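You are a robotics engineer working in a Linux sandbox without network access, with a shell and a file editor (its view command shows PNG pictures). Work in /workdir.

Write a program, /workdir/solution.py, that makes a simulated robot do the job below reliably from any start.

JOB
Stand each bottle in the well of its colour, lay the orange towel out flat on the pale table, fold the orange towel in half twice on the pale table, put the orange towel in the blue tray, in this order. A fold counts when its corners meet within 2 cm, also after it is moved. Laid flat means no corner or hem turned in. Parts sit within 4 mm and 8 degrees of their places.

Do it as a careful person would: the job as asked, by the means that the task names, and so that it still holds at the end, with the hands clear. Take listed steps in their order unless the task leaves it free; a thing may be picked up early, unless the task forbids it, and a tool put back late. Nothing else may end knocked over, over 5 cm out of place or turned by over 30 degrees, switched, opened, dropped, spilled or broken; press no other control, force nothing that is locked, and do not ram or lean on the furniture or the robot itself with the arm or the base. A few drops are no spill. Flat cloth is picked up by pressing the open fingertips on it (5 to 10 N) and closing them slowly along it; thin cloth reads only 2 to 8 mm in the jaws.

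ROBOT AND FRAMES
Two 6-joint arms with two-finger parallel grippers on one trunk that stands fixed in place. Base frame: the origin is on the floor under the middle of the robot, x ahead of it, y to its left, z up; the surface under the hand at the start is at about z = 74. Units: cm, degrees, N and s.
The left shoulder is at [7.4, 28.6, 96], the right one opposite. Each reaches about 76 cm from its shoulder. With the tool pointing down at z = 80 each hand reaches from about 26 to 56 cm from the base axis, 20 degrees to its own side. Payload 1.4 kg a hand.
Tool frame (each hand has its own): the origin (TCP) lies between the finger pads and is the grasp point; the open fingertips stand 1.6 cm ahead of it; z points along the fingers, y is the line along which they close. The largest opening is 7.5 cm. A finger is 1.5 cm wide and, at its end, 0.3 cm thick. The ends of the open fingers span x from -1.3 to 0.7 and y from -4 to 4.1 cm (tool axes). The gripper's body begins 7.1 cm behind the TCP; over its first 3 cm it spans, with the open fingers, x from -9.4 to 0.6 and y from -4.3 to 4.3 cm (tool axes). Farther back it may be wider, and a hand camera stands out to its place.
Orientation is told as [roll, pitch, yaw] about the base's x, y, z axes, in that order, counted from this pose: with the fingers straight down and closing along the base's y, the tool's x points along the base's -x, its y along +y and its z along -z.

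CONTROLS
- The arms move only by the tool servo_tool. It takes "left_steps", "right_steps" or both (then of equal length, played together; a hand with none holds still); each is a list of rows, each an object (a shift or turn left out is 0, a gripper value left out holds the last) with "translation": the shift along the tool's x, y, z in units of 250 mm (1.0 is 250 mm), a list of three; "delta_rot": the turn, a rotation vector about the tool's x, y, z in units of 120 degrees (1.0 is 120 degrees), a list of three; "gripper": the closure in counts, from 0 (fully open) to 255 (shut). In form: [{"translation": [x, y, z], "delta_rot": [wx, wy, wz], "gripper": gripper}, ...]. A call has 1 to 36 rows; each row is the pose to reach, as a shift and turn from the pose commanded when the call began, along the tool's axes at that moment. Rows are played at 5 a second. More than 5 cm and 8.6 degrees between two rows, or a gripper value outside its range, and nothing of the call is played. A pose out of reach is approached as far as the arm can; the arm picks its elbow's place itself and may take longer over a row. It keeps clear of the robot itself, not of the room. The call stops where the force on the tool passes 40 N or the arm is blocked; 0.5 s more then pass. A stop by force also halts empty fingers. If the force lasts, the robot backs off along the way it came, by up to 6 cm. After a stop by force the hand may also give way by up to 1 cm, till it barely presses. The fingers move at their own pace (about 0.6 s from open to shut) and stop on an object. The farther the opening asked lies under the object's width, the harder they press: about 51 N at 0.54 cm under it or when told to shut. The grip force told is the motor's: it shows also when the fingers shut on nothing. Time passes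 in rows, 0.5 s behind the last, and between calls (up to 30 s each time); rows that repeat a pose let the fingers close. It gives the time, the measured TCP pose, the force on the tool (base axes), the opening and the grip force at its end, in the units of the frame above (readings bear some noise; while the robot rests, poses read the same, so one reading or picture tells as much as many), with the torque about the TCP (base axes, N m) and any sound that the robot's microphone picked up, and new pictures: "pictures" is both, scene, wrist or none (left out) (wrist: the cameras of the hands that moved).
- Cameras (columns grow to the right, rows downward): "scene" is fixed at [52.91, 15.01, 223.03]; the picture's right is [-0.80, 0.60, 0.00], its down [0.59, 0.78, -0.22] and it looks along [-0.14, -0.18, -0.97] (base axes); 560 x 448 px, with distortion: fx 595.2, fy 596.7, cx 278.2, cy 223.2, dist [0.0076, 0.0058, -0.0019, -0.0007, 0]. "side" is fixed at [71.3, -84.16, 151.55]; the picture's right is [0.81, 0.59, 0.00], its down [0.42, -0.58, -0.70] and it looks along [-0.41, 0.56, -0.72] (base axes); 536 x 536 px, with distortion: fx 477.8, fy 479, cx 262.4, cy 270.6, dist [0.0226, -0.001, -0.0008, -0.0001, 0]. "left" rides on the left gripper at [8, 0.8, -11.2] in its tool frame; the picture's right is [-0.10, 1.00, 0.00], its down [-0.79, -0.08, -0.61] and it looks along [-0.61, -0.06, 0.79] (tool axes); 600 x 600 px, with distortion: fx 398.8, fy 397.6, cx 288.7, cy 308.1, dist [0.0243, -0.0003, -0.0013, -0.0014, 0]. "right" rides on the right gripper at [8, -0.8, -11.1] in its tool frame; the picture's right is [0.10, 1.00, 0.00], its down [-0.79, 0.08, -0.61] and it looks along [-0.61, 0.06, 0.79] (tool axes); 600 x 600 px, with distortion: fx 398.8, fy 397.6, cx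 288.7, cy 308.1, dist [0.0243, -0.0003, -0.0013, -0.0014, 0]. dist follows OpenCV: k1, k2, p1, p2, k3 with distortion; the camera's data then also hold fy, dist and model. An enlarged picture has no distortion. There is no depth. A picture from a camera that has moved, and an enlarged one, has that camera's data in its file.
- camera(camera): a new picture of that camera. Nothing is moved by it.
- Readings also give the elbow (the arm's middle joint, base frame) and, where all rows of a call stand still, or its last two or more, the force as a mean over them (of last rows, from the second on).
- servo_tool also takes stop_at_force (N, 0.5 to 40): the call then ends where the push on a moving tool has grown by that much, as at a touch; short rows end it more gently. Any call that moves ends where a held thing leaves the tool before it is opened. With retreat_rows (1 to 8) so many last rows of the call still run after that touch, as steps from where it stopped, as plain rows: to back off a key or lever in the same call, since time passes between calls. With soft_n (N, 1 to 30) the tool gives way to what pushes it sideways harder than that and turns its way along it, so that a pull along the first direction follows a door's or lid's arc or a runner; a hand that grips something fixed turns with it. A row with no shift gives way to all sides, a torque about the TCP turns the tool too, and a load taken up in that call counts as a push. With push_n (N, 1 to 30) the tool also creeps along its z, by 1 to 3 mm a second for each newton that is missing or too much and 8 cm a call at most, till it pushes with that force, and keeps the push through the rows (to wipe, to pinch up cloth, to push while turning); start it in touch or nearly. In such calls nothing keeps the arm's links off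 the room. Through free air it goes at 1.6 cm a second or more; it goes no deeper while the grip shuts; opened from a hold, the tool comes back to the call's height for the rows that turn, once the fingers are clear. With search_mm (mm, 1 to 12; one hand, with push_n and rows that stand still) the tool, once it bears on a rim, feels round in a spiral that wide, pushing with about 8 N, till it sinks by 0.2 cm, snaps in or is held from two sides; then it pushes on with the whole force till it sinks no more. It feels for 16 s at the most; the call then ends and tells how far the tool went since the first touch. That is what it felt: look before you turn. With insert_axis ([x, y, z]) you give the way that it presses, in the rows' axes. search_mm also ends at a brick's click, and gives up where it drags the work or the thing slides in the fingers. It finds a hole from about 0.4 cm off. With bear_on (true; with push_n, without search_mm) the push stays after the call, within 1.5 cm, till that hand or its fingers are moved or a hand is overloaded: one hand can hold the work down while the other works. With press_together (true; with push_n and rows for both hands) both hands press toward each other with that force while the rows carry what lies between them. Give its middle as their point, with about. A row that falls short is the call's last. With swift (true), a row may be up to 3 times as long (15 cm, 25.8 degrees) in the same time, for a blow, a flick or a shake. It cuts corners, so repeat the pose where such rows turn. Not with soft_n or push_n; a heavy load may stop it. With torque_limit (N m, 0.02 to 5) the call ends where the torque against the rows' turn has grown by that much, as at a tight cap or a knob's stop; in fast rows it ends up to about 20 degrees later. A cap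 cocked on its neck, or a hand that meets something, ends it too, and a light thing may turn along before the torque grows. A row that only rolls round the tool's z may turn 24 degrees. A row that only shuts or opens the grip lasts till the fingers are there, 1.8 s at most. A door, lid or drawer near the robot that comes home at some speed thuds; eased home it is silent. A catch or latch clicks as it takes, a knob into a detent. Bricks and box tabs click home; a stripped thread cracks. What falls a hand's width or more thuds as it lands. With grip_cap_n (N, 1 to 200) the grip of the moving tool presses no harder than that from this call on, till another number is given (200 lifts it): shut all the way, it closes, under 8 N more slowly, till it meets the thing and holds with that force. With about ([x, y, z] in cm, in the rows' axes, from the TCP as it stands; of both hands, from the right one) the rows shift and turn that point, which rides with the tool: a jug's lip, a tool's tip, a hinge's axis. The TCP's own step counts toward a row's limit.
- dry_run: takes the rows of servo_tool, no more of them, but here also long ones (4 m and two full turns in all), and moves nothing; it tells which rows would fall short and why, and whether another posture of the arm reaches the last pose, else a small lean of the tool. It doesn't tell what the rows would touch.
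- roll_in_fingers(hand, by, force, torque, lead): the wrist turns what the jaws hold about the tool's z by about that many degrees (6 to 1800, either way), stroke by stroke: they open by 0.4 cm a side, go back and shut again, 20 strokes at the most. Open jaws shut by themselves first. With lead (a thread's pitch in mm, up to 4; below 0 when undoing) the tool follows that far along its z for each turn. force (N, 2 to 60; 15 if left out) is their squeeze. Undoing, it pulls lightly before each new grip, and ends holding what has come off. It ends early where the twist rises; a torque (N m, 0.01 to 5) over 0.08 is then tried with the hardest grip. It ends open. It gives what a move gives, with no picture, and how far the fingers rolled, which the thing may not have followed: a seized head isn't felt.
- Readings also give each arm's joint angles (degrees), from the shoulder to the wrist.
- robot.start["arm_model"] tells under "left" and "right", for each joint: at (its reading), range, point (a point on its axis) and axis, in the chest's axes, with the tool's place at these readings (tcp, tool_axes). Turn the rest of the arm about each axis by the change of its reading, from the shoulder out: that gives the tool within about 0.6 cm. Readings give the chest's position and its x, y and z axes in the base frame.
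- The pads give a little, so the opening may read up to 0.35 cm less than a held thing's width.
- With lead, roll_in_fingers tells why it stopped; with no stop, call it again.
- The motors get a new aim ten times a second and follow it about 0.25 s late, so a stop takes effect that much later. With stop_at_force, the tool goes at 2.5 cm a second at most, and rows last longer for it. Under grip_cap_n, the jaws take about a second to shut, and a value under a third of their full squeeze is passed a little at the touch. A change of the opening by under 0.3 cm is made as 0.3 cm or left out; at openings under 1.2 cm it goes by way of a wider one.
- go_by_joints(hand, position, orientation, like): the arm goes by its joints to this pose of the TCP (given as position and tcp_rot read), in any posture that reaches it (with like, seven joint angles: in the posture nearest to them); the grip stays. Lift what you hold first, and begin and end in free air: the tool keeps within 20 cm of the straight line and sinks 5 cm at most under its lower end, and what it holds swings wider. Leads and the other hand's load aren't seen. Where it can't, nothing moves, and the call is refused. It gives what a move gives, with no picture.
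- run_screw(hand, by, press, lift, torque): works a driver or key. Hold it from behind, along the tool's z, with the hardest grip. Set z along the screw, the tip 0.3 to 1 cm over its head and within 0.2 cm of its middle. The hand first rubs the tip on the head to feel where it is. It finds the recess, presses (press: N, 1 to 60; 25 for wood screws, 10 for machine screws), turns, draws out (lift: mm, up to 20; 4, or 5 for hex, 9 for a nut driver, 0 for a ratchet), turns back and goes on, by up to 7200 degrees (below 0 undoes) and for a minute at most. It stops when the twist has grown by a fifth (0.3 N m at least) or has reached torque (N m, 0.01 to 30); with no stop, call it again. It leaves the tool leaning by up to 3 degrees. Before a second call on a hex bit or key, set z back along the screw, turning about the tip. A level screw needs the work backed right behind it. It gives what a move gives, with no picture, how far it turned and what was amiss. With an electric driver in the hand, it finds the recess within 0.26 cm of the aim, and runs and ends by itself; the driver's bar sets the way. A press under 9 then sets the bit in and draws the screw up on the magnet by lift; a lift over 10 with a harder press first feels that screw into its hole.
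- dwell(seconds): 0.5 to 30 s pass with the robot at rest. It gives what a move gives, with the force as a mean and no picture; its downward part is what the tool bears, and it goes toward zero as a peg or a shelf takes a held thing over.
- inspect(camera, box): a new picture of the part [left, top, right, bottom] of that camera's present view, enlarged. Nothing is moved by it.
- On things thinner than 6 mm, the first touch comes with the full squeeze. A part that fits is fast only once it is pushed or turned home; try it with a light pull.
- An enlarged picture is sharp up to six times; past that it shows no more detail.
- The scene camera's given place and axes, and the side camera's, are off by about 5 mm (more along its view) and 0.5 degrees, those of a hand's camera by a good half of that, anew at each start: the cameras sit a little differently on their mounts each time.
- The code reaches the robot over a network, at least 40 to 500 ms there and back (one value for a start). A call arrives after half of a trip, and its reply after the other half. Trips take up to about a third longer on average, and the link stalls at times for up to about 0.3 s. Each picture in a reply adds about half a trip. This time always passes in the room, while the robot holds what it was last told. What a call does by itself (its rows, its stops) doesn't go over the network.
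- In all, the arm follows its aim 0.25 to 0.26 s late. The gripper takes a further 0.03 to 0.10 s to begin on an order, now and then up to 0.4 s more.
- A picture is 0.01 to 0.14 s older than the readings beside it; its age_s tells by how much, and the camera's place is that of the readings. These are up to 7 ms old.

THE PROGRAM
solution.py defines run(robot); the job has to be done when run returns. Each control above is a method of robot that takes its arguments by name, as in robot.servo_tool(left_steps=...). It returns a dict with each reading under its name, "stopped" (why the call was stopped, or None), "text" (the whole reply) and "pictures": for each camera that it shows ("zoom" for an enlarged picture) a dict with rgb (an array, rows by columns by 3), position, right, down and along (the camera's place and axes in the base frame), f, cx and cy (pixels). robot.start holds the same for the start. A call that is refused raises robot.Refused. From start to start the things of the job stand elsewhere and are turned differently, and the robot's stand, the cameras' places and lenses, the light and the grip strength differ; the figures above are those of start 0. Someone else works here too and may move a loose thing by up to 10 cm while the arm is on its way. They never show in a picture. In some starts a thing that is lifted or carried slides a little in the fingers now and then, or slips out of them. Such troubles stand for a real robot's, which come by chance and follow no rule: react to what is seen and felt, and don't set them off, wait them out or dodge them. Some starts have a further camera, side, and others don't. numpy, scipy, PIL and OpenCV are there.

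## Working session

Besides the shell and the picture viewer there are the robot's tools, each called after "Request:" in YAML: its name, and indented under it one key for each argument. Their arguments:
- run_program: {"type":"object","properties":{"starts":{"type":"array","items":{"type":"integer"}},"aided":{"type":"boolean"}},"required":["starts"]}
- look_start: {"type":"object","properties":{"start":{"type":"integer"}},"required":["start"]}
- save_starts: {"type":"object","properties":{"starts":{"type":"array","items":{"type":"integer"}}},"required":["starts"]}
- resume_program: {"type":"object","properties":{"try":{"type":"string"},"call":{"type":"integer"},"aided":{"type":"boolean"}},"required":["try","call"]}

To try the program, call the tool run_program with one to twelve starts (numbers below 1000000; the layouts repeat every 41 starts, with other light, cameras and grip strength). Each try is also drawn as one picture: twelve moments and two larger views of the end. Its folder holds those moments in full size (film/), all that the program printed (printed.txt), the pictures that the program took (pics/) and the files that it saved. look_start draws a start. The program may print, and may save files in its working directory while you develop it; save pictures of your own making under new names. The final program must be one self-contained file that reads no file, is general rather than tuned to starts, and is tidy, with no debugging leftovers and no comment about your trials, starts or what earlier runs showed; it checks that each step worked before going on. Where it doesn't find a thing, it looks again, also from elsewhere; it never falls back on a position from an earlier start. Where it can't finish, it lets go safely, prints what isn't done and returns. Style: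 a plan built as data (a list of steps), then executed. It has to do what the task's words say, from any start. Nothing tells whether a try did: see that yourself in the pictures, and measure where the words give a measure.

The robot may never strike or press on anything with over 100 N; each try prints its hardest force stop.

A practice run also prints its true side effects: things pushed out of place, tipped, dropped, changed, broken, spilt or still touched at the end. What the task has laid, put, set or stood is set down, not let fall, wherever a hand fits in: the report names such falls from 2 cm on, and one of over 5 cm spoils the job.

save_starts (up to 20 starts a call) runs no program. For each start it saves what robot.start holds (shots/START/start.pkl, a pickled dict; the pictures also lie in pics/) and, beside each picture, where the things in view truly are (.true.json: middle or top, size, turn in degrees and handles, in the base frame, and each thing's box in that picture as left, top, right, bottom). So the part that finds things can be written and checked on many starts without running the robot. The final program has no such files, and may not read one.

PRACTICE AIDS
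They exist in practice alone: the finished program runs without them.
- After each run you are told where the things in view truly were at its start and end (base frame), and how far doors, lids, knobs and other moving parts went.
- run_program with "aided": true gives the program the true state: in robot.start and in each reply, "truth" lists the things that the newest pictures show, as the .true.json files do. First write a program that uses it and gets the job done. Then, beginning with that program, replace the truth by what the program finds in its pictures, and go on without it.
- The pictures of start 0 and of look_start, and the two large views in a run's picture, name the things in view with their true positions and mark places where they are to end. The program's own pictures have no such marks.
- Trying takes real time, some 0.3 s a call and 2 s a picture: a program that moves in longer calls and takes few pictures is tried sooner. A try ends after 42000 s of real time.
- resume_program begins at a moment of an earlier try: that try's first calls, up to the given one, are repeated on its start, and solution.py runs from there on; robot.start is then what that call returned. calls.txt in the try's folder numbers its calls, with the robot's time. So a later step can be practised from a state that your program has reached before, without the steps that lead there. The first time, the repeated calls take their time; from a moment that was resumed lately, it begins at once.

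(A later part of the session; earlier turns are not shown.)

```bash
cd /workdir; diff src_bak072/p8_towel.py src/p8_towel.py | head -150
```

```text
399,400c399,400
<     carry(rig, [over(reach - 19, 27, span, -10, 45), over(max(reach - 30, 11), 16, span, -20, 30),
<                 over(6.5, 7, span, -SPLAY, 20), over(0.5, 1.6, span, -SPLAY, 15)],
---
>     carry(rig, [over(reach - 19, 27, span, -10, 45), over(max(reach - 30, 14), 16, span, -20, 30),
>                 over(9.3, 7, span, -SPLAY, 20), over(3.4, 1.6, span, -SPLAY, 15)],
445,447c445,447
< FIRST_FOLD = Fold(1, (4.6, 6.7, 3.0), (-2.7, 2.7), [(0, 9), (-3.5, 20)],
<                   [(-18, 16), (-9, 13.5), (-3, 6.5)], (0.3, 0.3), 1.0)
< SECOND_FOLD = Fold(2, (4.6, 6.7, 6.5), (-2.8, 2.5), [(2, 6), (6, 8.5)],
---
> FIRST_FOLD = Fold(1, (5.2, 6.7, 3.0), (-2.7, 2.7), [(0, 9), (-3.5, 20)],
>                   [(-18, 16), (-9, 13.5), (-3, 6.5)], (0.3, 1.4), 0.25)
> SECOND_FOLD = Fold(2, (4.6, 6.7, 6.5), (-2.4, 2.0), [(2, 6), (6, 8.5)],
450c450
< TUNE = dict(bite=2.0, high=12, aside=-0.5)
---
> TUNE = dict(depth=5.6, aside=-3.0, splay=0, opening=7.4, tilt=15, first=12, dabs=())
544c544
<     room.packet_facing = 0.0
---
>     room.packet_facing = 90.0
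557,559c557,558
<     """Fold the flat towel, or first slide it away from the robot if the hands need the room."""
<     sheet = fit_sheet(room.towel)
<     if sheet.corners[:2, 0].min() > 23.8 and lies_in_reach(rig, room, FIRST_FOLD):
---
>     """Fold the flat towel, or first nudge it away from the robot if the hands need the room."""
>     if lies_in_reach(rig, room, FIRST_FOLD):
562,563c561,562
<         slide_towel(rig, room, sheet.pose, 0, [24.7],
<                     [((ahead, 10), (ahead, -10)) for ahead in (7, 4, 1)])
---
>         slide_towel(rig, room, fit_sheet(room.towel).pose, 0, [23.0],
>                     [((ahead, 10), (ahead, -10)) for ahead in (10, 7, 4)])
605,614c604,613
< def take_spine(rig, room, spine):
<     """Nip the folded towel's second crease like a book's spine; gives the hand's yaw to it.
< 
<     A deeper bite would take in more of the upper half than of the lower, and drag it askew.
<     """
<     hand, obstacles, widths = "right", room.obstacles(), np.r_[np.arange(6.5, 1.2, -0.5), 0]
<     pinch = Pinch(placed(spine, [TUNE["bite"], TUNE["aside"], 5.8]), bearing(spine.R[:, 0]), widths[0], 56.0)
<     later = Pose(spine.p + [0, -15, 5], turn("yz", [pinch.tilt, 60]))
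<     cost, poses = plan_pinches(rig, {hand: pinch}, obstacles, 4, {hand: joined(later, inverted(spine))})
<     dbg("spine", cost, yaw_of(poses[hand].R), poses[hand].R[:, 2])  #dbg
---
> def put_in_tray(rig, room):
>     """Lift the folded towel by all its hems, and lay it along the tray toward the robot."""
>     hand, obstacles, corners = "right", room.obstacles(), fit_sheet(room.towel).corners
>     hems = max((edge_between(corners[k - 1], corners[k]) for k in range(4)),
>                key=lambda edge: edge.R[:, 0] @ heading(room.packet_facing))
>     depth, aside = TUNE["depth"], TUNE["aside"]
>     pinch = Pinch(placed(hems, [depth, aside, 3.3 * LAYER]), bearing(hems.R[:, 0]) + TUNE["splay"], TUNE["opening"], TUNE["tilt"])
>     later = Pose(placed(room.tray, [-11, 0, 3]), room.tray.R)
>     cost, poses = plan_pinches(rig, {hand: pinch}, obstacles, 2, {hand: joined(later, inverted(hems))})
>     dbg("hems", cost, yaw_of(poses[hand].R), poses[hand].R[:, 2])  #dbg
618,625c617,620
<     confirm_towel(rig, room, hand, spine.p + 3.5 * UP)
<     descend(rig, hand, poses[hand], 0.2)
<     aim = rig.arms[hand].aim
<     rig.move({hand: [closed_to(pinch, aim, max(width, 1)) for width in widths]}, opening=widths)
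<     check_hold(rig, [hand])
<     dbg_hold(rig)  #dbg
<     return yaw_to_cloth(pinch, aim)
< 
---
>     confirm_towel(rig, room, hand, hems.p + 3 * UP)
>     pinched = pinch_cloth(rig, {hand: pinch}, poses)[hand]
>     dbg("layers", rig.arms[hand].opening, local(hems, pinched))  #dbg
>     dbg_hold(rig, True)  #dbg
627,637c622,624
< def put_in_tray(rig, room):
<     """Tow the folded towel over the tray's rim by its spine: hanging free would fan out its corners."""
<     corners = fit_sheet(room.towel).corners
<     spine = max((edge_between(corners[k - 1], corners[k]) for k in range(4)),
<                 key=lambda edge: edge.R[:, 0] @ heading(room.packet_facing))
<     yaw = take_spine(rig, room, spine)
<     middle = Pose(placed(spine, [7.3, 0, 0]), spine.R)
< 
<     def towed(line, ahead, height, tilt):
<         R = line.R @ attitude(yaw, 0, -np.sign(yaw) * tilt)
<         return {"right": Pose(placed(line, [ahead - 5.8, TUNE["aside"], height]), R)}, 12
---
>     def along(line, *places):
>         return [({hand: Pose(placed(line, [ahead, aside, height]), line.R @ hems.R.T @ poses[hand].R)}, 15)
>                 for ahead, height in places]
638a626,627
>     carry(rig, along(hems, (depth + 2, 11), (depth + 6, 18), (depth + 10, 25)), obstacles, speed=10)
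>     dbg_hold(rig, True)  #dbg
640,647c629,630
<         tray = room.tray
<         goal = frame(tray.p, 90 + 0.65 * bearing(tray.R[:, 0]))
<         way, twist = placed(goal, [25, 0, 0]) - middle.p, turn_vector(goal.R @ middle.R.T)
<         # The towel is pulled as early in its turn as can be, and pushed as late.
<         frames = [Pose(middle.p + np.minimum(share * way, share ** 2 * way),
<                        turn_by(share * twist) @ middle.R) for share in np.linspace(0, 1, 5)]
<         room.packet_facing, middle = 60, frames[-1]
<         carry(rig, [towed(line, 0, 2.6, 20) for line in frames], room.obstacles(), speed=5)
---
>         tray, obstacles = room.tray, room.obstacles(but=["tray"]) + tray_walls(room.tray)
>         carry(rig, along(tray, (TUNE["first"], 25)), obstacles, speed=12)
651,655d633
<     obstacles, room.packet_facing = room.obstacles(but=["tray"]) + tray_walls(room.tray), 90
<     high = TUNE["high"]
<     carry(rig, [towed(goal, 21.3, high, 10)], obstacles, speed=7); dbg_side(rig, 18)  #dbg
<     carry(rig, [towed(goal, 15, high + 0.5, 6)], obstacles, speed=7); dbg_side(rig, 18)  #dbg
<     carry(rig, [towed(goal, 7.5, high, 6)], obstacles, speed=7)
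657c635,636
<     carry(rig, [towed(goal, *place) for place in ((4, 0.6 * high, 6), (0, 2.6, 10))], obstacles, speed=7)
---
>     first, last = TUNE["first"], depth - 14
>     carry(rig, along(room.tray, (first, 19), (first - 4, 16)), obstacles, speed=5)
659c638,640
<     rig.set_jaws(["right"], [1.5, 2.5, 3.5, 4.5])
---
>     carry(rig, along(room.tray, (last + 8, 11), (last + 3.5, 5), (last + 2, 2.8), (last, 2.6)), obstacles, speed=6)
>     dbg_hold(rig, True)  #dbg
>     let_go(rig, {hand: -room.tray.R @ heading(TUNE["splay"])}, obstacles, TUNE["dabs"])
```

```bash
cd /workdir && python3 dev/s2.py 5 380 075_start10:222:243 075_start4:232:254 075_start11:170:190 075_start12:292:313; for s in 10 4 11 12 9 5 13 3 1 6 7; do echo $s; grep -B3 'STEP fold the towel in half [0-9]' runs/075_start$s/log.txt | grep -v STEP | cut -c1-230 | grep -v tray; done
```

```text
20
10
[224 389s] TOWEL area 1341.27 at [ 46.14 -10.72] -2.11 sides [28.54 44.57 29.34 45.23] ragged 0.68 flaws [0.9, 0.1, 0.6, 1.6]
[224 389s]       TRUE [ 23.  -24.6  74.3  24.1   4.1  74.3  69.6   2.6  74.3  67.9 -27.1  74.3] top 74.9 open 1.0 gaps03,12,01,23 [44.97 45.52 28.72 29.75]
4
[236 371s] TOWEL area 1348.9 at [ 47.01 -11.56] 1.16 sides [28.85 45.46 29.39 45.48] ragged 0.68 flaws [0.1, 0.3, 0.3, 0.6]
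[236 371s]       TRUE [ 25.  -26.7  74.3  24.3   2.4  74.3  69.7   4.   74.3  70.5 -25.6  74.3] top 74.8 open 1.0 gaps03,12,01,23 [45.51 45.43 29.11 29.61]
11
[172 291s] TOWEL area 1339.3 at [ 46.06 -13.54] 1.85 sides [28.54 44.71 29.35 44.73] ragged 0.78 flaws [0.6, 0.7, 0.3, 1.5]
[172 291s]       TRUE [ 24.  -29.2  74.3  24.1  -0.5  74.3  69.    1.2  74.3  68.6 -28.2  74.3] top 75.0 open 1.0 gaps03,12,01,23 [44.61 44.93 28.7  29.4 ]
12
[295 579s] TOWEL area 1343.9 at [ 47.53 -16.63] -7.86 sides [28.49 44.8  29.33 45.01] ragged 0.76 flaws [0.8, 0.4, 0.3, 0.5]
[295 579s]       TRUE [ 68.8 -34.6  74.3  72.3  -5.3  74.4  27.5   0.9  74.3  24.3 -27.5  75. ] top 75.0 open 1.0 gaps03,12,01,23 [45.06 45.23 29.51 28.58]
9
[256 491s] TOWEL area 1334.47 at [ 46.65 -19.29] -3.5 sides [28.81 44.7  29.54 45.3 ] ragged 0.62 flaws [0.8, 0.5, 0.1, 0.7]
[256 491s]       TRUE [ 68.2 -36.2  74.3  70.3  -6.6  74.6  24.9  -3.4  74.3  23.5 -32.5  74.3] top 74.8 open 1.0 gaps03,12,01,23 [44.85 45.51 29.67 29.13]
5
[300 569s] TOWEL area 1344.23 at [ 46.61 -16.41] -2.57 sides [28.86 45.   29.07 44.48] ragged 0.77 flaws [0.8, 0.6, 1.0, 0.3]
[300 569s]       TRUE [ 68.7 -31.1  74.8  68.8  -2.1  75.5  24.4  -0.4  74.3  23.6 -29.5  75. ] top 75.5 open 1.0 gaps03,12,01,23 [45.13 44.43 29.   29.11]
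13
[258 422s] TOWEL area 1346.44 at [ 46.15 -11.44] 0.47 sides [28.68 45.09 29.28 45.4 ] ragged 0.73 flaws [0.2, 1.1, 0.7, 1.4]
[258 422s]       TRUE [ 24.1 -26.1  74.5  23.6   2.8  74.3  69.1   3.4  74.3  69.3 -26.1  75.2] top 75.2 open 1.0 gaps03,12,01,23 [45.2 45.5 28.9 29.5]
3
[234 431s] TOWEL area 1319.95 at [ 46.11 -17.42] -6.04 sides [28.91 43.76 28.85 44.48] ragged 0.98 flaws [0.3, 0.3, 1.3, 1.0]
[234 431s]       TRUE [ 64.5 -36.7  74.9  69.   -8.1  75.5  25.   -1.3  74.3  21.2 -30.1  75. ] top 75.5 open 1.0 gaps03,12,01,23 [43.8  44.52 28.95 29.05]
1
[293 542s] TOWEL area 1332.52 at [ 46.46 -14.78] -0.99 sides [29.13 44.89 29.   44.64] ragged 0.78 flaws [0.8, 0.4, 1.5, 0.3]
[293 542s]       TRUE [ 68.7 -29.4  74.3  68.7  -0.2  75.6  23.7   0.5  74.3  23.7 -28.9  75.2] top 75.6 open 0.99 gaps03,12,01,23 [45.   45.01 29.2  29.4 ]
6
[266 420s] TOWEL area 1332.96 at [ 45.85 -10.3 ] -8.06 sides [28.37 43.75 29.57 45.44] ragged 1.14 flaws [3.2, 1.2, 0.3, 1.3]
[266 420s]       TRUE [ 23.  -21.3  74.3  26.5   7.1  74.3  71.8   1.6  74.3  66.1 -27.4  74.3] top 75.7 open 0.99 gaps03,12,01,23 [43.53 45.63 28.61 29.55]
--
[276 436s] TOWEL area 1325.52 at [45.8 -9.9] -6.93 sides [28.59 43.82 29.55 44.46] ragged 0.85 flaws [1.8, 1.3, 0.1, 1.9]
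[276 436s]       TRUE [ 22.9 -21.3  74.3  26.5   7.1  74.3  71.    2.7  74.3  66.6 -26.6  74.3] top 75.6 open 0.99 gaps03,12,01,23 [44.02 44.72 28.63 29.63]
--
[462 872s] TOWEL area 1354.38 at [46.54 -9.53] -5.63 sides [28.99 44.95 29.37 45.27] ragged 0.62 flaws [0.7, 0.3, 0.3, 0.8]
[462 872s]       TRUE [ 71.5   3.3  74.6  68.5 -26.   74.3  23.8 -21.4  74.3  26.3   7.6  74.3] top 75.1 open 1.0 gaps03,12,01,23 [45.4  44.94 29.45 29.11]
7
[360 697s] TOWEL area 1344.09 at [46.66 -4.89] -0.87 sides [28.75 45.03 29.32 45.15] ragged 1.03 flaws [0.1, 0.3, 0.6, 1.7]
[360 697s]       TRUE [ 23.  -19.   74.3  23.6  10.   74.6  68.8  10.3  74.8  68.2 -19.3  74.3] top 75.5 open 1.0 gaps03,12,01,23 [45.2  45.2  29.01 29.61]
```

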